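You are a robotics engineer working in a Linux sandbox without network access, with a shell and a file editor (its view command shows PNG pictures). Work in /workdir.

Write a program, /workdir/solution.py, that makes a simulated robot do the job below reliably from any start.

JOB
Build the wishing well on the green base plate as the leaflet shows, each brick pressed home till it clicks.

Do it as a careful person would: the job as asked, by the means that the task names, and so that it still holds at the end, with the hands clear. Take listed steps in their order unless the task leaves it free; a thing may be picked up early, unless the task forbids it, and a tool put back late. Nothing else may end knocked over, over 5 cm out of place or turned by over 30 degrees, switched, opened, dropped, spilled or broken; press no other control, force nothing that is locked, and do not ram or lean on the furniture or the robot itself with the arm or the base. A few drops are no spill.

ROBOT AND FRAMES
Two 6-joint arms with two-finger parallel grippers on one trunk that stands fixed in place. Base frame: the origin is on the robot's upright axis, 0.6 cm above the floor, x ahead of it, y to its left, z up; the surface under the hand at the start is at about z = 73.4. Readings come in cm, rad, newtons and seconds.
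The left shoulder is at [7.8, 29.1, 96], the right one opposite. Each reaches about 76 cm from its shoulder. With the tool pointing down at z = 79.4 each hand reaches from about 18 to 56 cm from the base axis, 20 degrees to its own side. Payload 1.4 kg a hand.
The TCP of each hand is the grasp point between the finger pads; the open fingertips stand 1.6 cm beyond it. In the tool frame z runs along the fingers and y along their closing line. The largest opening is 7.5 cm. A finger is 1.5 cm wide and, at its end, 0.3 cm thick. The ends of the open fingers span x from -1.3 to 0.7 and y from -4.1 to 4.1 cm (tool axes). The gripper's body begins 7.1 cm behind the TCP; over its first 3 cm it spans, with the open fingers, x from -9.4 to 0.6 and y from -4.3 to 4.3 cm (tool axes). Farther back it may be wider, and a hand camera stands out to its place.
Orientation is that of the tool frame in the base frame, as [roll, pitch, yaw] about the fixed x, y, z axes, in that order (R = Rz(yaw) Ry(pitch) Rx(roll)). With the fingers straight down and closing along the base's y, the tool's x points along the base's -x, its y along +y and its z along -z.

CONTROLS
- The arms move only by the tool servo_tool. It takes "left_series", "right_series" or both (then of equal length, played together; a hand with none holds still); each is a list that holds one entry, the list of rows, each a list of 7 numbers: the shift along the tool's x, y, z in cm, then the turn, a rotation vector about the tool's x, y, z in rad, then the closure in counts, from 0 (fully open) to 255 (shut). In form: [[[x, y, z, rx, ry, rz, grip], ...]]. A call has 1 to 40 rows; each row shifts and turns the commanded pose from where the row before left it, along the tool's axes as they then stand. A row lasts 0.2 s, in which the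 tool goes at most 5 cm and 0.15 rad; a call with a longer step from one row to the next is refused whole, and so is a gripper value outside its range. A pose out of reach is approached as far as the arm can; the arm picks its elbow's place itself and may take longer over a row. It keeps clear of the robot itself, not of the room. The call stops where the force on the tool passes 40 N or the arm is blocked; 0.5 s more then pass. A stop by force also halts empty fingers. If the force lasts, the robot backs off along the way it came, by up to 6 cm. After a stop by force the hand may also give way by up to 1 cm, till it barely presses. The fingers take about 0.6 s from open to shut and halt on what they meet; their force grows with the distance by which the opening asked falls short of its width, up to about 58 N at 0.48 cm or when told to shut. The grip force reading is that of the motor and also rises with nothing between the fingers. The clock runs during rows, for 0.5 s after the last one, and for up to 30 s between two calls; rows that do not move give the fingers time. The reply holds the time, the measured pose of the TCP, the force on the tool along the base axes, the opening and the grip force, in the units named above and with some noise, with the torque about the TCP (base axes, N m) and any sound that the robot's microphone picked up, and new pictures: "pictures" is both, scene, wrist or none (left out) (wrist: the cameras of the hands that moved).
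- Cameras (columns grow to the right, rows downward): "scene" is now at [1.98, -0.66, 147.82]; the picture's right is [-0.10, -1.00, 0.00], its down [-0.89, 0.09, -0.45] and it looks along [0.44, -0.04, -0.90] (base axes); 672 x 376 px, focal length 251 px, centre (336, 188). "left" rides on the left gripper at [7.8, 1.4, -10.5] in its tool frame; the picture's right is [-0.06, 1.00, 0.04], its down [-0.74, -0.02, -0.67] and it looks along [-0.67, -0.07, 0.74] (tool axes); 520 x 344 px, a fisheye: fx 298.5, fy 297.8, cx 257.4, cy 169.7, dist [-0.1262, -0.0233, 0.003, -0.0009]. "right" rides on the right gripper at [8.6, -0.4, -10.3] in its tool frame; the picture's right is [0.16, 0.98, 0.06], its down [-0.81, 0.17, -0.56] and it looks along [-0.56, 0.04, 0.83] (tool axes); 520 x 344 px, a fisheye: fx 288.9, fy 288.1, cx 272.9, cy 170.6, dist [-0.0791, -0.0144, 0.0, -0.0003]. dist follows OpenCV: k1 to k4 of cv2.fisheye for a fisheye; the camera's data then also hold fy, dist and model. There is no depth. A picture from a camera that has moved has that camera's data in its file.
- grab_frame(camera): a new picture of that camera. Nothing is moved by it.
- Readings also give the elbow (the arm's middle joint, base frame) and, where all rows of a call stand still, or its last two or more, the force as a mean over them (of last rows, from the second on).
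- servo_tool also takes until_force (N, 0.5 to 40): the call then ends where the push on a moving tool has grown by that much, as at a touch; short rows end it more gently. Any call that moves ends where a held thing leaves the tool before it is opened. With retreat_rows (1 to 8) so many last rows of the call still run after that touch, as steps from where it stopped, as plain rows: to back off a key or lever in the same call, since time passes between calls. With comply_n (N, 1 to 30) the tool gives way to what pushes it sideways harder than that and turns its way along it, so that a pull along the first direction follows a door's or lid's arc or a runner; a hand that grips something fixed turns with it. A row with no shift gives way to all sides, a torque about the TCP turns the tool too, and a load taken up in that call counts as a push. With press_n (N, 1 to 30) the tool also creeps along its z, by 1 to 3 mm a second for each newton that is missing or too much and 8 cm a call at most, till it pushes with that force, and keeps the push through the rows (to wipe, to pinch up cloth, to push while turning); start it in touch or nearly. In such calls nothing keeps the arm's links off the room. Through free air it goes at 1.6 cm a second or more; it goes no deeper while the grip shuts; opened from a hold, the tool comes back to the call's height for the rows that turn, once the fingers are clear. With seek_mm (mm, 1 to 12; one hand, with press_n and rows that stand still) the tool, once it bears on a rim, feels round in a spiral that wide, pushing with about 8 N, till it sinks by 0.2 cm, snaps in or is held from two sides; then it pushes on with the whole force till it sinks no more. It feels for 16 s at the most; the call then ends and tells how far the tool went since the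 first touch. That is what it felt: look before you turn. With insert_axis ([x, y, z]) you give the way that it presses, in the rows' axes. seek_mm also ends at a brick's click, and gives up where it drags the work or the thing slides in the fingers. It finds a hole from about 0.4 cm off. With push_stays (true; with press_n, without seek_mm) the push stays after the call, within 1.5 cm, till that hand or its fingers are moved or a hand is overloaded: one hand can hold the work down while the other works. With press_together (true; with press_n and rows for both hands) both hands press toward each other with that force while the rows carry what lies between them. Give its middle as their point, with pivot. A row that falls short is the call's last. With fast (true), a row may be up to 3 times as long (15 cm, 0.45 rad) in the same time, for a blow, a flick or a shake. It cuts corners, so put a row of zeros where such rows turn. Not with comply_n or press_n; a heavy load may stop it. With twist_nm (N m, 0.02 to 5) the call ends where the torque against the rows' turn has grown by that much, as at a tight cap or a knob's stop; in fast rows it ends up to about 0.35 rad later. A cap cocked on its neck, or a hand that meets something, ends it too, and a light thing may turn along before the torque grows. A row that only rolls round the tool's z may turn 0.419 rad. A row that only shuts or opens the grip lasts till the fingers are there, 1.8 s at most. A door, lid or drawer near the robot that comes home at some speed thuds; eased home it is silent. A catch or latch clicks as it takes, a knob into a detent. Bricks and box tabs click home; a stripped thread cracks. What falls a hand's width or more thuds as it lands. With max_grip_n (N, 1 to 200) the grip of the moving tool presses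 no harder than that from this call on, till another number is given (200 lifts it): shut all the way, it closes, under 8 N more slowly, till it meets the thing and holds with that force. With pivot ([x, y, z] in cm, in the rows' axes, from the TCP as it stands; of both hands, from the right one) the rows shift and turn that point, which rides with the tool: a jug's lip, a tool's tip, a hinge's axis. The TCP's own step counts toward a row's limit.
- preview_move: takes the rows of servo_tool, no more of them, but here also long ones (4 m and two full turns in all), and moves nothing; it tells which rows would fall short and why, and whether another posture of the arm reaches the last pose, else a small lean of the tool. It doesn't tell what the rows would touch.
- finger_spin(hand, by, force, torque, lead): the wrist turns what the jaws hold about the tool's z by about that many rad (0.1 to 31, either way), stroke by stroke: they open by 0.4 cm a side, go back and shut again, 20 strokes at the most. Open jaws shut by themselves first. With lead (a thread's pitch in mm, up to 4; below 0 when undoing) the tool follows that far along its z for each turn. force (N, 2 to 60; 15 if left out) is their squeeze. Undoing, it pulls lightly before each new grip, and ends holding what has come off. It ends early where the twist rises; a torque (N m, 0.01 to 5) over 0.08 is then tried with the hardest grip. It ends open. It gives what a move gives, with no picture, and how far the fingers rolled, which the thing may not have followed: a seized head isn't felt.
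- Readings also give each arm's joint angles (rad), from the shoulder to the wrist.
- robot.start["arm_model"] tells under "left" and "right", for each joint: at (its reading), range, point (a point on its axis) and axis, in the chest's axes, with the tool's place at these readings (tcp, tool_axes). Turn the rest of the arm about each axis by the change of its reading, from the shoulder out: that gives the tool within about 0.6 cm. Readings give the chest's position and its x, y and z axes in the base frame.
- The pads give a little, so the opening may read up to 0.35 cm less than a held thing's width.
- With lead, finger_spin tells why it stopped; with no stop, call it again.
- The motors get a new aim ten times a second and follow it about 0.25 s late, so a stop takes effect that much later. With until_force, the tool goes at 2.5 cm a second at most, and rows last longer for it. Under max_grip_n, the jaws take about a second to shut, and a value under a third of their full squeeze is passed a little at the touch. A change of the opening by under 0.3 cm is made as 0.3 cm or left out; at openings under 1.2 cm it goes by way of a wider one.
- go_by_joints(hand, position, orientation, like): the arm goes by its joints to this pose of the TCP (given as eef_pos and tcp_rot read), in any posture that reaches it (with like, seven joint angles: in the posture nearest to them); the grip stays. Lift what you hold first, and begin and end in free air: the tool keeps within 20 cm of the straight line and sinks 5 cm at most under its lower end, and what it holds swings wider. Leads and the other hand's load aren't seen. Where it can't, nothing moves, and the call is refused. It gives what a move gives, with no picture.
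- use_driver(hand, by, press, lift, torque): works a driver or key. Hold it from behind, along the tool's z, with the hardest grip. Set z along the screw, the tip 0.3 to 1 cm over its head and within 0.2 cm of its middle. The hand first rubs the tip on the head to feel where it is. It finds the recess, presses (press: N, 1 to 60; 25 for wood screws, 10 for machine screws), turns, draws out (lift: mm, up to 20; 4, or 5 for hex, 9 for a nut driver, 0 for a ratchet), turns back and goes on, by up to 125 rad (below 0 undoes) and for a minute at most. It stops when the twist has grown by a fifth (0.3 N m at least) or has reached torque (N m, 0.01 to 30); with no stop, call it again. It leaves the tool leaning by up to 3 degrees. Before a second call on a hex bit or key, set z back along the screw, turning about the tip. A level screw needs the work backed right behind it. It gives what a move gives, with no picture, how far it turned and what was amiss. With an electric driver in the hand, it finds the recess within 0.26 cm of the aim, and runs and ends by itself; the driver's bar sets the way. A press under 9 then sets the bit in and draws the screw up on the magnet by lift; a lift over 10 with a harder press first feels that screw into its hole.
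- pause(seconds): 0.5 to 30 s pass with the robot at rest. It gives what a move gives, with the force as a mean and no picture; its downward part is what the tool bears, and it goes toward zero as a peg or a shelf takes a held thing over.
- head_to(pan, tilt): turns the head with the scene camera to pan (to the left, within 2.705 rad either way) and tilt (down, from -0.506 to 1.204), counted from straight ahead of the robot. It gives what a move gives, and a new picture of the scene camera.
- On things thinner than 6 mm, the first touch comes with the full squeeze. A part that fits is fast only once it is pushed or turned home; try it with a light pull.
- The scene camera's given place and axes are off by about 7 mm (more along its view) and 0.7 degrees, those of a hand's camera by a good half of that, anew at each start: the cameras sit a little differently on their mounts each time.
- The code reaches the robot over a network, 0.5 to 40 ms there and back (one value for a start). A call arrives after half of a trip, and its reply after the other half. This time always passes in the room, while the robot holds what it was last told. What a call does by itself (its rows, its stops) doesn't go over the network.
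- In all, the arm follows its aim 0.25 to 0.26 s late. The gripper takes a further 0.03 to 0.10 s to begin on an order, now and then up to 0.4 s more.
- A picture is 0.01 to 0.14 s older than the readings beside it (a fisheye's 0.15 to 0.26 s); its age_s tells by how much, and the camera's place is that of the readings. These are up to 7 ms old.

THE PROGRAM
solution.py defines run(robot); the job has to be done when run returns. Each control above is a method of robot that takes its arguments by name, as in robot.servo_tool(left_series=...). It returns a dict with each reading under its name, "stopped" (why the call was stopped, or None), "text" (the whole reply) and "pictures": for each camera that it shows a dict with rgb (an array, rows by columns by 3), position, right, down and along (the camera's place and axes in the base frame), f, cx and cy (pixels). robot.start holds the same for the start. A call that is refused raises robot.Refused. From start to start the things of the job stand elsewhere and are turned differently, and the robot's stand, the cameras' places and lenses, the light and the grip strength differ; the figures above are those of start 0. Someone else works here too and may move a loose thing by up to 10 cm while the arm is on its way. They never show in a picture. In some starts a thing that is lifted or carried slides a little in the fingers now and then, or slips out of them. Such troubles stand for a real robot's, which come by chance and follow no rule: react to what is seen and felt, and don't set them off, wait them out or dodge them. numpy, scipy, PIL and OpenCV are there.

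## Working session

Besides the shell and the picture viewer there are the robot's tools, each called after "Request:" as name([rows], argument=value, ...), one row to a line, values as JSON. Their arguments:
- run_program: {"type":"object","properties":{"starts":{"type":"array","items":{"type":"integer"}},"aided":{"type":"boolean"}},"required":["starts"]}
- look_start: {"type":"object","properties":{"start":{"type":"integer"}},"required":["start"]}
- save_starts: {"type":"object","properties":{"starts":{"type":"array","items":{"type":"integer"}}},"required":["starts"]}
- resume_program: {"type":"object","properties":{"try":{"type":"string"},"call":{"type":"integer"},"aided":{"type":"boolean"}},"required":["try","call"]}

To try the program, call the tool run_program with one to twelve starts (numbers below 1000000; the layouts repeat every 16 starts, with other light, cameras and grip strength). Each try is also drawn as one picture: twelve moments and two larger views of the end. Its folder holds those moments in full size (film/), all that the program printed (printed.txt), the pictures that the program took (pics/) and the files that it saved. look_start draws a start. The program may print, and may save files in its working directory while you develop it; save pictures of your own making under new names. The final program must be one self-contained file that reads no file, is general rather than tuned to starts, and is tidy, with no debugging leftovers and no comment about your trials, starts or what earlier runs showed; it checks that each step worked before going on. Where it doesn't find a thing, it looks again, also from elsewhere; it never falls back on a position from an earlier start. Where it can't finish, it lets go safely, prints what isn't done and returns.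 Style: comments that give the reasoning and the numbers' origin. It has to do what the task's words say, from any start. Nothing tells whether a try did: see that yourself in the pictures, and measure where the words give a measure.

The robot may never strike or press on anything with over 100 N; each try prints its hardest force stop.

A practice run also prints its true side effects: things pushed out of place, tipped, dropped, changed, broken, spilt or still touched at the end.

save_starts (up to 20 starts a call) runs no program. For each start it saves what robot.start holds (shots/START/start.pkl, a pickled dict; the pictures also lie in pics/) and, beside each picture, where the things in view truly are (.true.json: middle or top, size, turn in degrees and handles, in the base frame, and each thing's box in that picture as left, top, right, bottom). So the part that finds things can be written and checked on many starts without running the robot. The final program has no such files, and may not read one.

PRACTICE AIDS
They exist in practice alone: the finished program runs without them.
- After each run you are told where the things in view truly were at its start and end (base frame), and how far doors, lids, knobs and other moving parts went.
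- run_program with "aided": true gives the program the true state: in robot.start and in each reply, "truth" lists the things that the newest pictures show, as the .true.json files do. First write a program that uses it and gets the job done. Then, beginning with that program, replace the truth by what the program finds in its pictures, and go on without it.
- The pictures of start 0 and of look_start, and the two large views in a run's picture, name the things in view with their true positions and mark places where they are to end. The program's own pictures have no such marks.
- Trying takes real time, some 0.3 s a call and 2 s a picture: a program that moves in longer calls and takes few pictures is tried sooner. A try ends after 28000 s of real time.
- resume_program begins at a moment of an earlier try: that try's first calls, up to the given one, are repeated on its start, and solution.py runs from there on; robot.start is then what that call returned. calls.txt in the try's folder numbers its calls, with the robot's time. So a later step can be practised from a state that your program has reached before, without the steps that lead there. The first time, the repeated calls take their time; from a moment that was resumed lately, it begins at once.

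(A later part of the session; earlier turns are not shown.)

Request:
run_program(starts=[208,209,210,211,212,213,215,216,217,218,221,222])

```text
start 208: the program ran to its end; ended at 1290 s after 974 calls; force stops 0; side effects: none; picture: runs/035_start208/film.png
truly, at the start (base frame, cm): green base plate middle [39.9, -12.0, 74.4], turned 104.0 degrees; blue two-by-two building tile middle [46.9, -25.9, 74.2], turned 93.0 degrees; grey two-by-six brick middle [39.0, -46.3, 75.1], turned 16.0 degrees; grey two-by-six brick middle [39.0, 10.8, 75.1], turned -143.0 degrees; grey two-by-two brick middle [52.5, -23.0, 75.1], turned 155.0 degrees; grey two-by-two brick middle [42.6, 7.0, 75.1], turned 121.0 degrees; white round brick middle [49.4, -3.3, 75.1], turned -71.0 degrees; white round brick middle [23.6, 13.5, 74.6], turned 141.0 degrees; pink round brick middle [53.5, -30.9, 75.1], turned 161.0 degrees; pink round brick middle [31.0, 20.2, 75.1], turned 69.0 degrees; brown two-by-six building plate middle [34.7, -25.7, 74.4], turned 142.0 degrees; purple two-by-two brick middle [49.1, 11.2, 75.1], turned -43.0 degrees; purple two-by-two sloped brick middle [35.6, 0.2, 75.1], turned 19.0 degrees; purple two-by-two sloped brick middle [50.8, 17.6, 75.1], turned -24.0 degrees; purple two-by-two sloped brick middle [24.1, 26.2, 74.6], turned 130.0 degrees; purple two-by-two sloped brick middle [43.8, 31.9, 74.6], turned -135.0 degrees
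truly, at the end (base frame, cm): green base plate middle [39.4, -12.6, 74.4], turned 110.0 degrees; blue two-by-two building tile middle [39.4, -12.6, 74.9], turned 110.0 degrees; grey two-by-six brick middle [36.4, -13.7, 75.7], turned 110.0 degrees; grey two-by-six brick middle [42.4, -11.5, 75.7], turned -70.0 degrees; grey two-by-two brick middle [38.3, -9.6, 75.7], turned -160.0 degrees; purple two-by-two sloped brick middle [38.3, -9.6, 82.1], turned 110.0 degrees; purple two-by-two sloped brick middle [40.5, -15.6, 82.1], turned -70.0 degrees; purple two-by-two sloped brick middle [39.9, -14.1, 84.1], turned -70.0 degrees; purple two-by-two sloped brick middle [38.8, -11.1, 84.0], turned 110.0 degrees; yellow round brick middle [39.4, -12.7, 86.0], turned -160.0 degrees
The wishing well is built.

start 209: the program ran to its end; ended at 1400 s after 1049 calls; force stops 0; side effects: none; picture: runs/035_start209/film.png
truly, at the start (base frame, cm): green base plate middle [49.9, -16.6, 75.6], turned 161.0 degrees; blue two-by-two building tile middle [52.4, -28.1, 75.3], turned -99.0 degrees; grey two-by-six brick middle [41.8, -46.5, 76.2], turned -71.0 degrees; grey two-by-six brick middle [58.8, 14.8, 76.2], turned -34.0 degrees; grey two-by-two brick middle [50.3, -4.2, 76.2], turned 159.0 degrees; grey two-by-two brick middle [48.2, -47.4, 76.2], turned -70.0 degrees; white round brick middle [48.9, 11.0, 76.2], turned 11.0 degrees; white round brick middle [42.0, 12.2, 76.2], turned -61.0 degrees; pink round brick middle [59.4, -0.2, 76.2], turned 122.0 degrees; pink round brick middle [58.8, -25.2, 76.2], turned 133.0 degrees; brown two-by-six building plate middle [39.6, -30.9, 75.6], turned -74.0 degrees; purple two-by-two brick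 middle [51.3, 18.9, 76.2], turned -53.0 degrees; purple two-by-two sloped brick middle [30.0, -29.0, 75.7], turned -54.0 degrees; purple two-by-two sloped brick middle [33.1, -4.8, 75.7], turned -151.0 degrees; purple two-by-two sloped brick middle [51.4, 26.9, 75.7], turned 68.0 degrees; purple two-by-two sloped brick middle [34.3, 25.9, 75.7], turned -153.0 degrees
truly, at the end (base frame, cm): green base plate middle [49.2, -17.7, 75.6], turned 162.0 degrees; grey two-by-six brick middle [48.2, -20.7, 76.9], turned -18.0 degrees; grey two-by-six brick middle [50.3, -14.7, 76.8], turned -18.0 degrees; grey two-by-two brick middle [46.2, -16.7, 76.8], turned 162.0 degrees; white round brick middle [46.2, -16.7, 78.8], turned -18.0 degrees; purple two-by-two sloped brick middle [46.2, -16.7, 83.2], turned 162.0 degrees; purple two-by-two sloped brick middle [47.7, -17.2, 85.2], turned 161.0 degrees; yellow round brick middle [49.2, -17.7, 87.1], turned 71.0 degrees
The wishing well is built.

start 210: the program ran to its end; ended at 1435 s after 997 calls; force stops 0; side effects: none; picture: runs/035_start210/film.png
truly, at the start (base frame, cm): green base plate middle [45.6, -13.9, 74.4], turned 96.0 degrees; blue two-by-two building tile middle [58.5, -26.1, 74.2], turned -7.0 degrees; grey two-by-six brick middle [43.1, -48.4, 75.0], turned 13.0 degrees; grey two-by-six brick middle [32.5, 26.8, 74.5], turned 25.0 degrees; grey two-by-two brick middle [53.2, -34.7, 75.0], turned -34.0 degrees; grey two-by-two brick middle [30.7, -40.8, 74.5], turned 155.0 degrees; white round brick middle [45.6, 15.7, 75.0], turned 158.0 degrees; white round brick middle [30.3, 7.0, 74.5], turned 143.0 degrees; pink round brick middle [55.4, -2.4, 75.0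], turned -137.0 degrees; pink round brick middle [56.2, 8.1, 75.0], turned 129.0 degrees; brown two-by-six building plate middle [37.2, -31.1, 74.4], turned 77.0 degrees; purple two-by-two brick middle [42.9, 7.3, 75.0], turned -55.0 degrees; purple two-by-two sloped brick middle [44.9, -29.8, 75.0], turned -86.0 degrees; purple two-by-two sloped brick middle [46.2, 0.2, 75.0], turned -46.0 degrees; purple two-by-two sloped brick middle [51.7, 20.6, 75.0], turned -31.0 degrees; purple two-by-two sloped brick middle [29.7, 19.6, 74.5], turned -153.0 degrees
truly, at the end (base frame, cm): green base plate middle [44.7, -13.9, 74.4], turned 93.0 degrees; grey two-by-six brick middle [44.9, -17.1, 75.7], turned 3.0 degrees; grey two-by-six brick middle [44.6, -10.7, 75.7], turned -177.0 degrees; grey two-by-two brick middle [41.6, -14.1, 75.7], turned 93.0 degrees; white round brick middle [41.6, -14.1, 77.6], turned -177.0 degrees; pink round brick middle [41.6, -14.1, 79.5], turned 93.0 degrees; purple two-by-two sloped brick middle [41.6, -14.1, 82.1], turned -177.0 degrees; purple two-by-two sloped brick middle [46.3, -13.8, 84.0], turned 3.0 degrees; purple two-by-two sloped brick middle [43.1, -14.0, 84.0], turned -177.0 degrees; yellow round brick middle [44.7, -13.9, 85.9], turned 93.0 degrees
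The wishing well is built.

start 211: the program ran to its end; ended at 1358 s after 972 calls; force stops 0; side effects: none; picture: runs/035_start211/film.png
truly, at the start (base frame, cm): green base plate middle [33.0, -20.2, 75.4], turned -1.0 degrees; blue two-by-two building tile middle [41.4, -30.9, 75.2], turned 47.0 degrees; grey two-by-six brick middle [28.3, -46.9, 76.0], turned 70.0 degrees; grey two-by-six brick middle [43.1, 11.5, 76.0], turned -106.0 degrees; grey two-by-two brick middle [36.8, 9.8, 76.0], turned 115.0 degrees; grey two-by-two brick middle [44.3, -16.1, 76.0], turned -99.0 degrees; white round brick middle [52.1, 20.0, 75.5], turned -37.0 degrees; white round brick middle [41.0, -39.3, 76.0], turned 156.0 degrees; pink round brick middle [47.2, -33.5, 76.0], turned -35.0 degrees; pink round brick middle [51.5, 5.9, 76.0], turned 46.0 degrees; brown two-by-six building plate middle [28.1, -33.6, 75.4], turned -91.0 degrees; purple two-by-two brick middle [37.9, 0.4, 76.0], turned -9.0 degrees; purple two-by-two sloped brick middle [34.3, -46.7, 76.0], turned 2.0 degrees; purple two-by-two sloped brick middle [31.5, -5.6, 76.0], turned -133.0 degrees; purple two-by-two sloped brick middle [24.3, 16.7, 75.5], turned -158.0 degrees; purple two-by-two sloped brick middle [41.6, 22.0, 75.5], turned -92.0 degrees
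truly, at the end (base frame, cm): green base plate middle [32.9, -20.5, 75.4], turned 0.0 degrees; blue two-by-two building tile middle [32.9, -20.5, 75.8], turned 90.0 degrees; grey two-by-six brick middle [29.7, -20.5, 76.7], turned -90.0 degrees; grey two-by-six brick middle [36.1, -20.5, 76.7], turned -90.0 degrees; grey two-by-two brick middle [32.9, -23.7, 76.7], turned 90.0 degrees; grey two-by-two brick middle [32.9, -17.3, 76.6], turned -180.0 degrees; white round brick middle [32.9, -17.3, 78.6], turned 0.0 degrees; white round brick middle [32.9, -23.7, 78.6], turned -180.0 degrees; pink round brick middle [32.9, -17.3, 80.5], turned 0.0 degrees; pink round brick middle [32.9, -23.7, 80.5], turned 0.0 degrees; brown two-by-six building plate middle [32.9, -20.5, 81.8], turned 90.0 degrees; purple two-by-two brick middle [32.9, -20.5, 83.1], turned 0.0 degrees; purple two-by-two sloped brick middle [32.9, -17.3, 83.1], turned 90.0 degrees; purple two-by-two sloped brick middle [32.9, -23.7, 83.1], turned -90.0 degrees; purple two-by-two sloped brick middle [32.9, -22.1, 85.0], turned -90.0 degrees; purple two-by-two sloped brick middle [32.9, -18.9, 85.0], turned 90.0 degrees
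The wishing well is built.

start 212: the program ran to its end; ended at 1560 s after 1095 calls; force stops 0; side effects: none; picture: runs/035_start212/film.png
truly, at the start (base frame, cm): green base plate middle [53.6, -14.9, 74.5], turned 99.0 degrees; blue two-by-two building tile middle [65.4, -23.2, 74.3], turned 12.0 degrees; grey two-by-six brick middle [66.0, -41.8, 75.1], turned -166.0 degrees; grey two-by-six brick middle [53.9, 32.3, 74.6], turned -107.0 degrees; grey two-by-two brick middle [47.3, -4.0, 75.1], turned -80.0 degrees; grey two-by-two brick middle [51.8, -44.6, 75.1], turned 112.0 degrees; white round brick middle [45.2, 18.3, 75.1], turned -57.0 degrees; white round brick middle [41.0, 32.0, 74.6], turned 35.0 degrees; pink round brick middle [60.6, -31.3, 75.1], turned -83.0 degrees; pink round brick middle [48.4, 13.4, 75.1], turned 70.0 degrees; brown two-by-six building plate middle [49.3, -32.2, 74.5], turned -73.0 degrees; purple two-by-two brick middle [64.6, -15.6, 75.1], turned -155.0 degrees; purple two-by-two sloped brick middle [57.4, -28.0, 75.1], turned 37.0 degrees; purple two-by-two sloped brick middle [59.8, 1.8, 75.1], turned -166.0 degrees; purple two-by-two sloped brick middle [46.3, 7.6, 75.1], turned -104.0 degrees; purple two-by-two sloped brick middle [63.2, 21.0, 75.1], turned 126.0 degrees
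truly, at the end (base frame, cm): green base plate middle [51.9, -14.3, 74.5], turned 99.0 degrees; blue two-by-two building tile middle [51.9, -14.3, 74.9], turned 9.0 degrees; grey two-by-six brick middle [51.4, -11.2, 75.8], turned -171.0 degrees; grey two-by-six brick middle [52.4, -17.5, 75.8], turned 9.0 degrees; grey two-by-two brick middle [48.7, -14.8, 75.8], turned 9.0 degrees; grey two-by-two brick middle [55.1, -13.8, 75.8], turned -171.0 degrees; white round brick middle [48.7, -14.8, 77.7], turned 9.0 degrees; white round brick middle [55.1, -13.8, 77.7], turned 9.0 degrees; pink round brick middle [55.1, -13.8, 79.6], turned 9.0 degrees; brown two-by-six building plate middle [51.9, -14.3, 80.9], turned 9.0 degrees; purple two-by-two sloped brick middle [55.1, -13.8, 82.2], turned 9.0 degrees; purple two-by-two sloped brick middle [50.3, -14.6, 84.1], turned -171.0 degrees; purple two-by-two sloped brick middle [48.7, -14.8, 82.2], turned -171.0 degrees; yellow round brick middle [51.9, -14.3, 86.0], turned 9.0 degrees
The wishing well is built.

start 213: the program ran to its end; ended at 1452 s after 1024 calls; force stops 0; side effects: none; picture: runs/035_start213/film.png
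truly, at the start (base frame, cm): green base plate middle [48.7, -16.4, 74.3], turned 100.0 degrees; blue two-by-two building tile middle [47.0, -27.5, 74.1], turned -110.0 degrees; grey two-by-six brick middle [40.6, -45.2, 75.0], turned 98.0 degrees; grey two-by-six brick middle [61.9, 6.9, 75.0], turned 94.0 degrees; grey two-by-two brick middle [58.4, -4.1, 75.0], turned 158.0 degrees; grey two-by-two brick middle [48.8, -50.8, 75.0], turned 180.0 degrees; white round brick middle [39.5, 28.7, 74.5], turned 25.0 degrees; white round brick middle [60.1, -22.2, 75.0], turned 170.0 degrees; pink round brick middle [49.6, -40.1, 75.0], turned 38.0 degrees; pink round brick middle [58.6, 19.6, 75.0], turned -156.0 degrees; brown two-by-six building plate middle [41.0, -32.9, 74.3], turned -90.0 degrees; purple two-by-two brick middle [35.2, 13.3, 74.5], turned -73.0 degrees; purple two-by-two sloped brick middle [51.3, -0.3, 75.0], turned 25.0 degrees; purple two-by-two sloped brick middle [33.2, 3.2, 74.5], turned -165.0 degrees; purple two-by-two sloped brick middle [48.5, 17.6, 75.0], turned 76.0 degrees; purple two-by-two sloped brick middle [46.4, 10.9, 75.0], turned 12.0 degrees
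truly, at the end (base frame, cm): green base plate middle [48.4, -16.7, 74.3], turned 99.0 degrees; grey two-by-six brick middle [48.9, -19.8, 75.6], turned -171.0 degrees; grey two-by-six brick middle [47.9, -13.5, 75.6], turned 9.0 degrees; grey two-by-two brick middle [45.3, -17.2, 75.6], turned -80.0 degrees; white round brick middle [45.3, -17.2, 77.5], turned 100.0 degrees; brown two-by-six building plate middle [48.4, -16.7, 80.7], turned 10.0 degrees; purple two-by-two sloped brick middle [45.3, -17.2, 82.0], turned -170.0 degrees; purple two-by-two sloped brick middle [46.8, -16.9, 83.9], turned -170.0 degrees; yellow round brick middle [48.4, -16.7, 85.9], turned -170.0 degrees
The wishing well is built.

start 215: the program ran to its end; ended at 1663 s after 1207 calls; force stops 1, the hardest at 40 N; side effects: none; picture: runs/035_start215/film.png
truly, at the start (base frame, cm): green base plate middle [47.0, -15.1, 75.3], turned 22.0 degrees; blue two-by-two building tile middle [52.9, -29.3, 75.0], turned 84.0 degrees; grey two-by-six brick middle [37.2, -46.5, 75.9], turned 90.0 degrees; grey two-by-six brick middle [56.3, 25.7, 75.4], turned -1.0 degrees; grey two-by-two brick middle [44.4, 18.9, 75.9], turned 104.0 degrees; grey two-by-two brick middle [31.3, -42.1, 75.4], turned 13.0 degrees; white round brick middle [53.5, -42.1, 75.9], turned 14.0 degrees; white round brick middle [42.6, 9.0, 75.9], turned -51.0 degrees; pink round brick middle [61.4, 15.6, 75.9], turned 167.0 degrees; pink round brick middle [42.3, 0.4, 75.9], turned 111.0 degrees; brown two-by-six building plate middle [38.5, -32.0, 75.3], turned -84.0 degrees; purple two-by-two brick middle [43.1, 28.5, 75.4], turned -39.0 degrees; purple two-by-two sloped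 brick middle [50.8, -0.1, 75.9], turned -18.0 degrees; purple two-by-two sloped brick middle [63.3, 3.2, 75.9], turned -69.0 degrees; purple two-by-two sloped brick middle [44.3, -30.2, 75.9], turned 55.0 degrees; purple two-by-two sloped brick middle [36.9, 20.6, 75.4], turned -28.0 degrees
truly, at the end (base frame, cm): green base plate middle [46.4, -14.5, 75.3], turned 18.0 degrees; blue two-by-two building tile middle [46.4, -14.5, 75.7], turned 108.0 degrees; grey two-by-six brick middle [45.4, -11.4, 76.5], turned -162.0 degrees; grey two-by-six brick middle [47.4, -17.5, 76.5], turned 18.0 degrees; grey two-by-two brick middle [49.4, -13.5, 76.5], turned -162.0 degrees; grey two-by-two brick middle [43.3, -15.5, 76.5], turned -72.0 degrees; white round brick middle [49.4, -13.5, 78.5], turned 108.0 degrees; white round brick middle [43.3, -15.5, 78.5], turned 18.0 degrees; pink round brick middle [43.3, -15.5, 80.4], turned -162.0 degrees; pink round brick middle [49.4, -13.5, 80.4], turned 108.0 degrees; brown two-by-six building plate middle [46.4, -14.5, 81.7], turned -162.0 degrees; purple two-by-two brick middle [46.4, -14.5, 82.9], turned -72.0 degrees; purple two-by-two sloped brick middle [47.9, -14.0, 84.9], turned 18.0 degrees; purple two-by-two sloped brick middle [44.8, -15.0, 84.9], turned -162.0 degrees; purple two-by-two sloped brick middle [49.4, -13.5, 82.9], turned 18.0 degrees; purple two-by-two sloped brick middle [43.3, -15.5, 82.9], turned -162.0 degrees
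The wishing well is built.

start 216: the program ran to its end; ended at 1437 s after 1028 calls; force stops 0; side effects: none; picture: runs/035_start216/film.png
truly, at the start (base frame, cm): green base plate middle [38.7, 4.9, 75.7], turned 83.0 degrees; blue two-by-two building tile middle [48.3, -12.7, 75.5], turned -159.0 degrees; grey two-by-six brick middle [38.9, -29.7, 76.4], turned -20.0 degrees; grey two-by-six brick middle [47.2, 28.8, 76.4], turned 178.0 degrees; grey two-by-two brick middle [37.8, 23.5, 76.4], turned -67.0 degrees; grey two-by-two brick middle [42.8, 18.2, 76.4], turned 44.0 degrees; white round brick middle [32.0, 31.4, 76.4], turned 15.0 degrees; white round brick middle [39.8, 35.7, 76.4], turned -30.0 degrees; pink round brick middle [44.2, -23.8, 76.4], turned 162.0 degrees; pink round brick middle [50.1, 11.2, 76.4], turned 108.0 degrees; brown two-by-six building plate middle [36.2, -8.6, 75.7], turned -163.0 degrees; purple two-by-two brick middle [24.2, 36.0, 75.9], turned 138.0 degrees; purple two-by-two sloped brick middle [26.3, -19.8, 75.9], turned -16.0 degrees; purple two-by-two sloped brick middle [27.1, 0.3, 75.9], turned 156.0 degrees; purple two-by-two sloped brick middle [23.4, 28.6, 75.9], turned -32.0 degrees; purple two-by-two sloped brick middle [51.8, -2.7, 76.4], turned 168.0 degrees
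truly, at the end (base frame, cm): green base plate middle [38.2, 4.5, 75.7], turned 83.0 degrees; grey two-by-six brick middle [37.8, 1.4, 77.0], turned -7.0 degrees; grey two-by-six brick middle [38.6, 7.7, 77.0], turned 173.0 degrees; grey two-by-two brick middle [35.0, 4.9, 77.0], turned -7.0 degrees; white round brick middle [35.0, 4.9, 78.9], turned -97.0 degrees; pink round brick middle [35.0, 4.9, 80.8], turned 173.0 degrees; brown two-by-six building plate middle [38.2, 4.5, 82.1], turned 173.0 degrees; purple two-by-two sloped brick middle [36.6, 4.7, 85.3], turned 173.0 degrees; purple two-by-two sloped brick middle [35.0, 4.9, 83.4], turned 173.0 degrees; yellow round brick middle [38.2, 4.5, 87.3], turned -97.0 degrees
The wishing well is built.

start 217: the program ran to its end; ended at 879 s after 460 calls; force stops 0; side effects: none; picture: runs/035_start217/film.png
truly, at the start (base frame, cm): green base plate middle [41.8, -11.8, 75.5], turned -79.0 degrees; blue two-by-two building tile middle [53.6, -21.5, 75.3], turned -54.0 degrees; grey two-by-six brick middle [47.7, -38.8, 76.1], turned -72.0 degrees; grey two-by-six brick middle [55.9, 15.7, 76.1], turned 41.0 degrees; grey two-by-two brick middle [53.1, -0.4, 76.1], turned -16.0 degrees; grey two-by-two brick middle [52.7, -29.9, 76.1], turned -179.0 degrees; white round brick middle [32.1, 27.0, 75.6], turned 177.0 degrees; white round brick middle [57.6, 30.5, 75.6], turned 156.0 degrees; pink round brick middle [45.2, -22.9, 76.1], turned 17.0 degrees; pink round brick middle [53.8, -6.8, 76.1], turned 173.0 degrees; brown two-by-six building plate middle [34.7, -26.8, 75.5], turned -109.0 degrees; purple two-by-two brick middle [33.6, -40.9, 76.1], turned -73.0 degrees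; purple two-by-two sloped brick middle [39.7, 20.7, 76.1], turned 129.0 degrees; purple two-by-two sloped brick middle [30.9, 5.5, 75.6], turned -129.0 degrees; purple two-by-two sloped brick middle [46.4, 23.9, 76.1], turned 168.0 degrees; purple two-by-two sloped brick middle [30.5, 15.4, 75.6], turned 102.0 degrees
truly, at the end (base frame, cm): green base plate middle [41.6, -10.3, 75.5], turned -81.0 degrees; blue two-by-two building tile middle [41.6, -10.3, 75.9], turned -81.0 degrees; grey two-by-six brick middle [38.5, -10.8, 76.8], turned 99.0 degrees; grey two-by-six brick middle [44.6, -9.8, 77.0], turned -81.0 degrees; grey two-by-two brick middle [52.6, 0.0, 76.1], turned -17.0 degrees; grey two-by-two brick middle [52.0, -29.5, 76.1], turned -179.0 degrees; white round brick middle [32.1, 27.0, 75.6], turned 177.0 degrees; white round brick middle [57.6, 30.5, 75.6], turned 156.0 degrees; pink round brick middle [44.5, -22.5, 76.1], turned 17.0 degrees; pink round brick middle [53.2, -6.4, 76.1], turned 173.0 degrees; brown two-by-six building plate middle [34.0, -26.3, 75.5], turned -109.0 degrees; purple two-by-two brick middle [32.8, -40.4, 76.1], turned -74.0 degrees; purple two-by-two sloped brick middle [39.3, 21.2, 76.1], turned 129.0 degrees; purple two-by-two sloped brick middle [30.9, 5.5, 75.6], turned -129.0 degrees; purple two-by-two sloped brick middle [46.0, 24.3, 76.1], turned 167.0 degrees; purple two-by-two sloped brick middle [30.5, 15.4, 75.6], turned 102.0 degrees
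Stopped, since the base plate is not where it was. Not built in: grey 2x6 brick (step 3), grey 2x2 brick (step 4), grey 2x2 brick (step 4), white round brick (step 5), white round brick (step 5), pink round brick (step 6), pink round brick (step 6), brown 2x6 plate (step 7), purple 2x2 brick (step 8), purple slope (step 8), purple slope (step 8), purple slope (step 9), purple slope (step 9), yellow round brick (step 10)

start 218: the program ran to its end; ended at 1278 s after 873 calls; force stops 0; side effects: none; picture: runs/035_start218/film.png
truly, at the start (base frame, cm): green base plate middle [45.9, 2.5, 74.3], turned -115.0 degrees; blue two-by-two building tile middle [48.8, -13.5, 74.1], turned -102.0 degrees; grey two-by-six brick middle [53.2, -27.7, 74.9], turned 160.0 degrees; grey two-by-six brick middle [53.5, 34.0, 74.9], turned 16.0 degrees; grey two-by-two brick middle [53.0, 13.2, 74.9], turned -6.0 degrees; grey two-by-two brick middle [47.1, 27.0, 74.9], turned -179.0 degrees; white round brick middle [31.5, 40.7, 74.4], turned 130.0 degrees; white round brick middle [30.3, 33.9, 74.4], turned 90.0 degrees; pink round brick middle [57.8, 14.1, 74.9], turned 33.0 degrees; pink round brick middle [49.1, -20.9, 74.9], turned 165.0 degrees; brown two-by-six building plate middle [41.3, -10.8, 74.3], turned -11.0 degrees; purple two-by-two brick middle [30.2, 21.1, 74.4], turned -66.0 degrees; purple two-by-two sloped brick middle [54.3, -13.7, 74.9], turned 109.0 degrees; purple two-by-two sloped brick middle [38.3, 12.5, 74.9], turned -153.0 degrees; purple two-by-two sloped brick middle [37.3, -29.7, 74.9], turned -14.0 degrees; purple two-by-two sloped brick middle [38.1, 44.7, 74.4], turned 151.0 degrees
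truly, at the end (base frame, cm): green base plate middle [44.9, 2.1, 74.3], turned -117.0 degrees; grey two-by-six brick middle [43.4, -0.8, 75.6], turned 153.0 degrees; grey two-by-six brick middle [46.3, 4.9, 75.6], turned -27.0 degrees; grey two-by-two brick middle [42.0, 3.5, 75.6], turned 63.0 degrees; white round brick middle [42.0, 3.5, 77.5], turned 63.0 degrees; pink round brick middle [42.0, 3.5, 79.4], turned 153.0 degrees; brown two-by-six building plate middle [44.9, 2.1, 80.7], turned -27.0 degrees; purple two-by-two sloped brick middle [42.0, 3.5, 82.0], turned 153.0 degrees; purple two-by-two sloped brick middle [43.4, 2.8, 83.9], turned 153.0 degrees; yellow round brick middle [44.9, 2.1, 85.8], turned 153.0 degrees
The wishing well is built.

start 221: the program ran to its end; ended at 1373 s after 1030 calls; force stops 1, the hardest at 40 N; side effects: none; picture: runs/035_start221/film.png
truly, at the start (base frame, cm): green base plate middle [39.8, -19.9, 74.3], turned 85.0 degrees; blue two-by-two building tile middle [52.2, -34.4, 74.1], turned -179.0 degrees; grey two-by-six brick middle [36.6, -52.6, 74.9], turned 2.0 degrees; grey two-by-six brick middle [54.6, 12.3, 74.9], turned 173.0 degrees; grey two-by-two brick middle [55.5, -12.9, 74.9], turned 2.0 degrees; grey two-by-two brick middle [52.2, -5.4, 74.9], turned -172.0 degrees; white round brick middle [52.7, -25.4, 74.9], turned -76.0 degrees; white round brick middle [33.5, 25.1, 74.4], turned -162.0 degrees; pink round brick middle [37.5, -47.0, 74.9], turned -36.0 degrees; pink round brick middle [45.9, 8.4, 74.9], turned -134.0 degrees; brown two-by-six building plate middle [36.9, -33.7, 74.3], turned -109.0 degrees; purple two-by-two brick middle [31.4, 6.5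, 74.4], turned 106.0 degrees; purple two-by-two sloped brick middle [27.2, -41.3, 74.4], turned -160.0 degrees; purple two-by-two sloped brick middle [30.1, -3.8, 74.4], turned 30.0 degrees; purple two-by-two sloped brick middle [31.9, 14.4, 74.4], turned -14.0 degrees; purple two-by-two sloped brick middle [45.2, 21.8, 74.4], turned -149.0 degrees
truly, at the end (base frame, cm): green base plate middle [39.6, -20.2, 74.3], turned 85.0 degrees; grey two-by-six brick middle [39.3, -23.4, 75.5], turned -5.0 degrees; grey two-by-six brick middle [39.8, -17.0, 75.6], turned 175.0 degrees; grey two-by-two brick middle [36.4, -19.9, 75.5], turned 85.0 degrees; white round brick middle [36.4, -19.9, 77.5], turned -5.0 degrees; pink round brick middle [36.4, -19.9, 79.4], turned 175.0 degrees; brown two-by-six building plate middle [39.6, -20.2, 80.7], turned 175.0 degrees; purple two-by-two sloped brick middle [36.4, -19.9, 82.0], turned 175.0 degrees; purple two-by-two sloped brick middle [38.0, -20.1, 83.9], turned 175.0 degrees; purple two-by-two sloped brick middle [41.2, -20.3, 83.9], turned -5.0 degrees; yellow round brick middle [39.6, -20.2, 85.8], turned -95.0 degrees
The wishing well is built.

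start 222: the program ran to its end; ended at 1812 s after 1245 calls; force stops 0; side effects: none; picture: runs/035_start222/film.png
truly, at the start (base frame, cm): green base plate middle [51.7, -16.7, 74.3], turned 81.0 degrees; blue two-by-two building tile middle [66.0, -34.1, 74.1], turned 0.0 degrees; grey two-by-six brick middle [61.0, -47.4, 74.9], turned 92.0 degrees; grey two-by-six brick middle [50.9, 9.7, 74.9], turned -143.0 degrees; grey two-by-two brick middle [63.1, 1.3, 74.9], turned -152.0 degrees; grey two-by-two brick middle [49.7, -5.6, 74.9], turned 151.0 degrees; white round brick middle [39.5, 12.0, 74.4], turned 106.0 degrees; white round brick middle [61.6, 25.4, 74.4], turned 100.0 degrees; pink round brick middle [67.8, -7.6, 74.9], turned -141.0 degrees; pink round brick middle [68.5, 8.0, 74.9], turned -178.0 degrees; brown two-by-six building plate middle [47.9, -30.9, 74.3], turned -101.0 degrees; purple two-by-two brick middle [48.9, 14.5, 74.9], turned 108.0 degrees; purple two-by-two sloped brick middle [39.1, -40.1, 74.4], turned 115.0 degrees; purple two-by-two sloped brick middle [51.6, -50.9, 74.9], turned -165.0 degrees; purple two-by-two sloped brick middle [64.1, -25.5, 74.9], turned -145.0 degrees; purple two-by-two sloped brick middle [50.7, 24.3, 74.4], turned 127.0 degrees
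truly, at the end (base frame, cm): green base plate middle [51.3, -17.6, 74.3], turned 86.0 degrees; grey two-by-six brick middle [51.5, -14.4, 75.6], turned 176.0 degrees; grey two-by-six brick middle [51.1, -20.8, 75.6], turned 176.0 degrees; grey two-by-two brick middle [48.1, -17.4, 75.5], turned 176.0 degrees; white round brick middle [48.1, -17.4, 77.5], turned 176.0 degrees; purple two-by-two sloped brick middle [48.1, -17.4, 81.9], turned 176.0 degrees; purple two-by-two sloped brick middle [49.7, -17.5, 83.9], turned 176.0 degrees; yellow round brick middle [51.3, -17.6, 85.8], turned -94.0 degrees
The wishing well is built.
```

View /workdir/runs/035_start217/film.png

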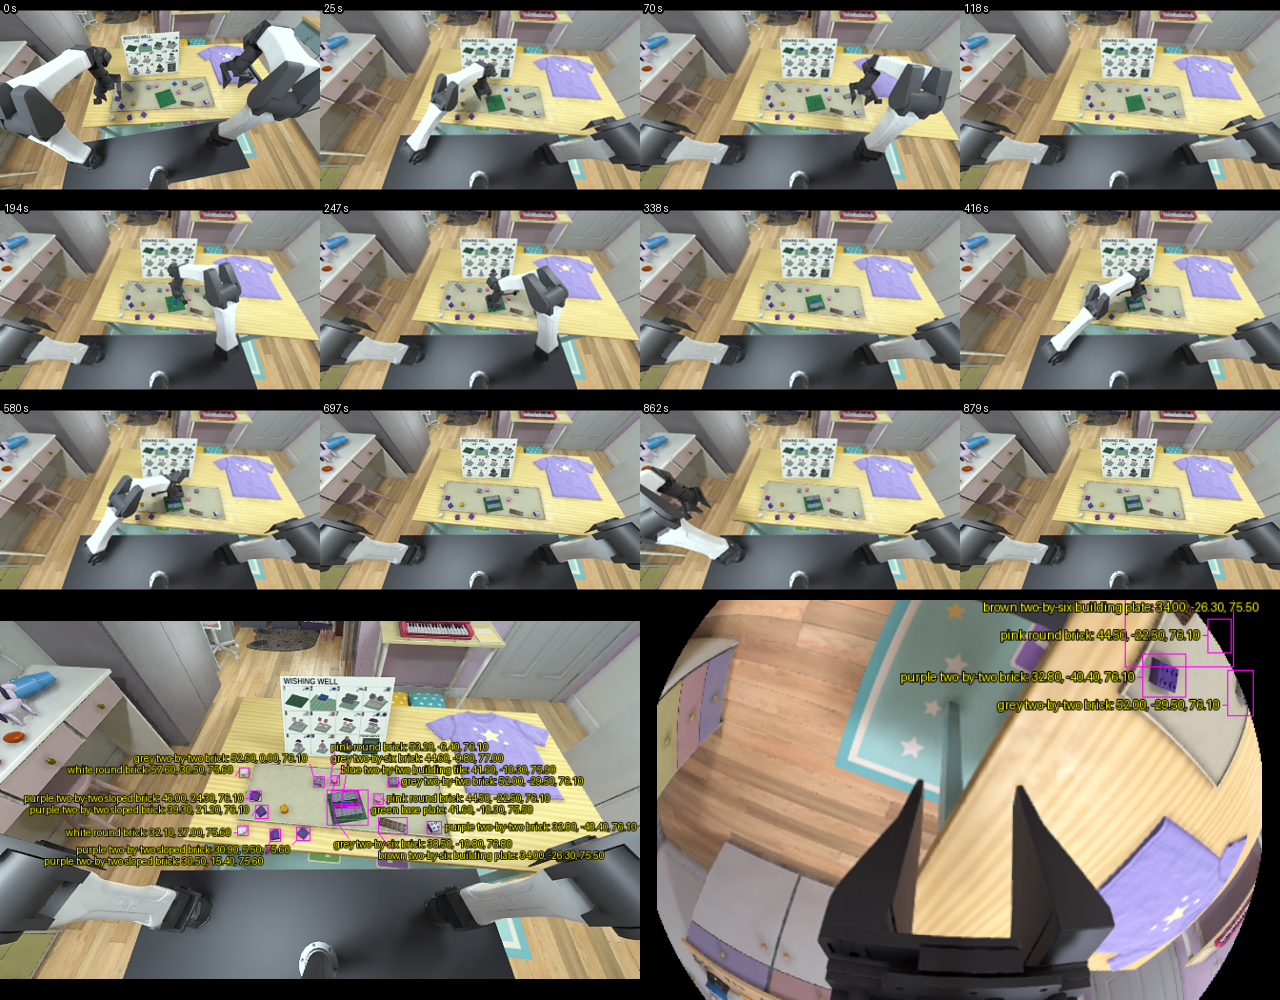

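```bash
cd /workdir; ls runs/035_start217 runs/035_start217/film; ls runs/035_start217/pics | grep png | tr '\n' ' '; head -30 runs/035_start217/calls.txt | cut -c1-200; cat mkexp.py; cat mk.sh; cat show.sh; cat tmp/raw.py
```

```text
runs/035_start217:
calls.txt
film
film.png
pics
printed.txt
solution.py

runs/035_start217/film:
00_0s.png
01_25s.png
02_70s.png
03_118s.png
04_194s.png
05_247s.png
06_338s.png
07_416s.png
08_580s.png
09_697s.png
10_862s.png
11_879s.png
000_left.png 000_right.png 000_scene.png 004_scene.png 008_left.png 011_left.png 013_left.png 016_left.png 022_right.png 024_right.png 027_right.png 030_right.png 033_right.png 036_right.png 039_right.png 042_right.png 046_left.png 049_left.png 053_right.png 056_right.png 061_right.png 069_right.png 071_right.png 073_right.png 079_right.png 083_right.png 087_right.png 100_right.png 103_right.png 105_right.png 110_right.png 116_right.png 120_right.png 122_right.png 127_right.png 132_right.png 138_right.png 143_right.png 150_right.png 159_right.png 174_right.png 187_right.png 200_right.png 213_right.png 218_left.png 220_left.png 225_left.png 231_left.png 233_left.png 235_left.png 243_left.png 248_left.png 253_left.png 263_left.png 276_left.png 283_right.png 285_right.png 290_right.png 296_right.png 298_right.png 302_right.png 304_right.png 306_right.png 319_scene.png 321_right.png 325_left.png 328_left.png 332_left.png 338_left.png 340_left.png 344_left.png 346_left.png 348_left.png 362_scene.png 364_right.png 366_right.png 368_right.png 373_right.png 379_right.png 381_right.png 383_right.png 385_right.png 387_right.png 390_right.png 392_right.png 395_right.png 397_right.png 402_right.png 404_right.png 406_right.png 418_scene.png 420_right.png 422_right.png 424_right.png 429_right.png 434_right.png 437_right.png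 441_right.png 443_right.png 445_right.png 458_scene.png 460_right.png 464_left.png 466_left.png 472_left.png 477_left.png 479_left.png 483_left.png 485_left.png 487_left.png 501_scene.png 503_right.png 1 4.5 s servo_tool
2 9.1 s servo_tool
3 10.2 s head_to
4 19.2 s servo_tool
5 20.3 s servo_tool
6 21.1 s servo_tool
7 24.8 s servo_tool
8 25.5 s servo_tool
9 29.1 s servo_tool
10 29.8 s servo_tool
11 33.4 s servo_tool
12 34.1 s servo_tool
13 43.1 s servo_tool
14 45.0 s servo_tool
15 51.2 s servo_tool
16 51.9 s servo_tool
17 55.8 s servo_tool
18 56.5 s servo_tool
19 60.5 s servo_tool
20 61.2 s servo_tool
21 65.0 s servo_tool
22 65.7 s servo_tool
23 70.4 s servo_tool
24 71.1 s servo_tool
25 81.4 s servo_tool
26 82.1 s servo_tool
27 93.2 s servo_tool
28 93.9 s servo_tool
29 102.0 s servo_tool
30 102.7 s servo_tool
# python mkexp.py RUN N EXPFILE [srcdir]: state after call N (by replay), then exp(B) runs
import sys,pickle,base64,os,glob,io
run,N,expf=sys.argv[1],int(sys.argv[2]),sys.argv[3]; srcdir=sys.argv[4] if len(sys.argv)>4 else 'tmp/src_030'
cache='tmp/state_%s_%d.bin'%(run,N)
if not os.path.exists(cache):
    import numpy as np, cv2
    f=open('runs/'+run+'/log.pkl','rb'); L={}
    while True:
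        try: e=pickle.load(f); L[e[0]]=e
        except EOFError: break
    f=open('runs/'+run+'/snaps.pkl','rb'); S={}
    while True:
        try: k,b=pickle.load(f); S[k]=b
        except EOFError: break
    k=max(x for x in S if x<N)
    code=''.join(open(p).read() for p in sorted(glob.glob(srcdir+'/p[1-9a-z]_*.py')))+open(srcdir+'/rec.py').read()
    os.makedirs('tmp/rp',exist_ok=True); os.chdir('tmp/rp')
    G={'__name__':'sol'}; exec(code,G)
    class Stop(BaseException): pass
    class Fake:
        start=L[0][3]; n=k
        class Refused(Exception): pass
        def __getattr__(s,name):
            def call(**kw):
                Fake.n+=1
                if Fake.n>N: raise Stop
                _,nm,k0,o=L[Fake.n]; assert nm==name
                for key in kw:
                    if 'series' in key:
                        a,b=np.array(kw[key]),np.array(k0[key]); assert a.shape==b.shape and np.abs(a-b).max()<0.02,(Fake.n,a,b)
                o=dict(o); o['pictures']={c:{**p,'rgb':cv2.imdecode(p['rgb'],1)} for c,p in o['pictures'].items()}
                return o
            return call
    Fake.start={**L[0][3],'pictures':{}}
    G['_R']=R=G['_Rec'](Fake()); R.n=k
    B=G['_U'](io.BytesIO(S[k])).load(); G['_S']=B.site
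    po=G['Builder'].put_on
    def put_on(self,move): self.mv=move; return po(self,move)
    G['Builder'].put_on=put_on
    try: B.advance()
    except Stop: pass
    b=io.BytesIO(); G['_P'](b).dump(B); os.chdir('../..'); open(cache,'wb').write(b.getvalue())
os.system('sh mk.sh')
open('solution.py','a').write('\n_RESUME=(%d,%r); _LIMIT=%d\n'%(N,base64.b64encode(open(cache,'rb').read()),N+300)+open(expf).read()+'\nBuilder.build=exp\n')
cd /workdir; cat src/p[1-9a-z]_*.py src/rec.py > solution.py; python -c "
import ast;ast.parse(open('solution.py').read())"; python -m pyflakes solution.py 2>/dev/null | head
#!/bin/bash
# show.sh run from to
grep -v "mount\|^ \[\|heard" /workdir/runs/$1/exp.txt | awk -v a=$2 -v b=$3 '$1>=a && $1<=b' | sed 's/ hand \[.*\] m/ m/; s/  */ /g; s/\[ /[/' | cut -c1-${4:-130}
exec(open('src/dev.py').read())
ims=[]
for spec in sys.argv[1:]:
    run,ns=spec.split(':'); run=glob.glob('runs/'+run)[0]
    L={e[0]:e for e in load(run,False)}
    for n in map(int,ns.split(',')):
        p=list(L[n][3]['pictures'].values())[0]; im=cv2.imdecode(p['rgb'],1)[::-1,::-1].copy(); cv2.putText(im,str(n),(5,20),0,.6,(255,0,0),2); ims.append(im)
mont(ims,min(3,len(ims)))
```

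```bash
cd /workdir; cat > tmp/pm.py <<'E'
import sys,glob,cv2,numpy as np
run=sys.argv[1]; ims=[]
for n in sys.argv[2].split(','):
    f=glob.glob('runs/%s/pics/%03d_*.png'%(run,int(n)))[0]
    im=cv2.resize(cv2.imread(f),(520,344))
    if 'scene' not in f: im=im[::-1,::-1].copy()
    cv2.putText(im,f.split('/')[-1],(5,20),0,.6,(0,0,255),2); ims.append(im)
while len(ims)%3: ims.append(ims[0]*0)
cv2.imwrite('tmp/m.png',np.vstack([np.hstack(ims[i:i+3]) for i in range(0,len(ims),3)]))
E
python tmp/pm.py 035_start217 243,253,263,276,283,285,290,296,298,302,304,306; cat src/rec.py; cat runs/035_start217/pics/298_right.json | head -c 900
```

```text
# ---- development recorder (not part of the final program) ----
import pickle as _pk, time as _tm, traceback as _tb
np.set_printoptions(precision=2,suppress=True,linewidth=200)
_LOG=open('exp.txt','w'); _R=None
def log(*a): print('%3d'%(_R.n if _R else 0),*a,file=_LOG,flush=True)
def fmt(d): return '[%4.1f %4.1f %4.1f|%4.1f %4.1f %4.1f]'%(*d[:3]*10,*np.degrees(d[3:]))
class _Rec:
    def __init__(s, robot):
        s._r=robot; s.start=robot.start; s.Refused=robot.Refused; s.n=0; s.last=robot.start
        s.f=open('log.pkl','wb'); s.put('start',{},robot.start)
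    def put(s,name,k,o):
        o=dict(o); o['pictures']={c:{**p,'rgb':cv2.imencode('.png',np.asarray(p['rgb']))[1]} for c,p in (o.get('pictures') or {}).items()}
        _pk.dump((s.n,name,k,o),s.f); s.f.flush()
    def __getattr__(s,name):
        fn=getattr(s._r,name)
        def call(**k):
            o=fn(**k); s.n+=1; s.put(name,k,o); s.last=o
            x=[l for l in o['text'].split('\n') if l and not l.startswith(('left_','right_','chest','head','time_s','left joints','right joints','stops so'))]
            if x or o['stopped']: log('      !',o['stopped'] or '',' | '.join(x)[:300])
            return o
        return call
_ST=open('state.pkl','wb')
_look=Arm.look
def _look2(self):
    v=_look(self); S=globals().get('_S')
    if S: _pk.dump(dict(n=_R.n,arm=self.name,bias=self.bias,mount=self.mount,plate=S.plate,tray=S.tray and (S.tray.frame,S.tray.half),well=[(k.name,T) for k,T,_ in S.well],stock=[(b.kind.name,b.pose) for b in S.stock],load=self.load and (self.load.kind.name,self.load.pose)),_ST); _ST.flush()
    return v
Arm.look=_look2
_init=Site.__init__
def _init2(self,robot): globals()['_S']=self; _init(self,robot)
Site.__init__=_init2
import io as _io, base64 as _b64
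_KINDS={k.name:k for k in globals().values() if isinstance(k,Kind)}
class _P(_pk.Pickler):
    def persistent_id(s,o):
        if isinstance(o,Kind): return ('kind',o.name)
        if isinstance(o,_Rec): return ('robot',0)
        if isinstance(o,type) and globals().get(o.__name__) is o and o.__module__==__name__: return ('type',o.__name__)
        if isinstance(o,Lens): return ('lens',_pk.dumps({**o.__dict__,'tables':{}}))
class _U(_pk.Unpickler):
    def persistent_load(s,p):
        if p[0]=='lens':
            l=Lens.__new__(Lens); l.__dict__=_pk.loads(p[1]); return l
        return _KINDS[p[1]] if p[0]=='kind' else _R if p[0]=='robot' else globals()[p[1]]
_SN=open('snaps.pkl','wb')
_adv=Builder.advance
def _adv2(self):
    b=_io.BytesIO(); _P(b).dump(self); _pk.dump((_R.n,b.getvalue()),_SN); _SN.flush()
    if _R.n>_LIMIT: raise SystemExit
    return _adv(self)
Builder.advance=_adv2
_VERB=0; _RESUME=None; _LIMIT=1400; _DONE=set()
_run=run
def run(robot):
    global _R,_S
    _R=_Rec(robot); t=_tm.time()
    with suppress(SystemExit):
      if _RESUME:
        _R.n=_RESUME[0]; B=_U(_io.BytesIO(_b64.b64decode(_RESUME[1]))).load(); _S=B.site
        Site.get_bearings=Builder.take_stock=lambda self: None
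        B.build()
      else: _run(_R)
    log('END sim %.0f s cpu %.0f s real %.0f s'%(_R.last['time_s'],_tm.process_time(),_tm.time()-t))
{"position": [48.34, -20.19, 91.39], "right": [-0.9501, -0.3057, -0.0631], "down": [-0.254, 0.6398, 0.7253], "along": [-0.1813, 0.7051, -0.6855], "f": 287.9, "cx": 253.4, "cy": 178.0, "fy": 287.2, "dist": [-0.0787, -0.0396, -0.0024, -0.0005], "model": "fisheye", "age_s": 0.241}
```

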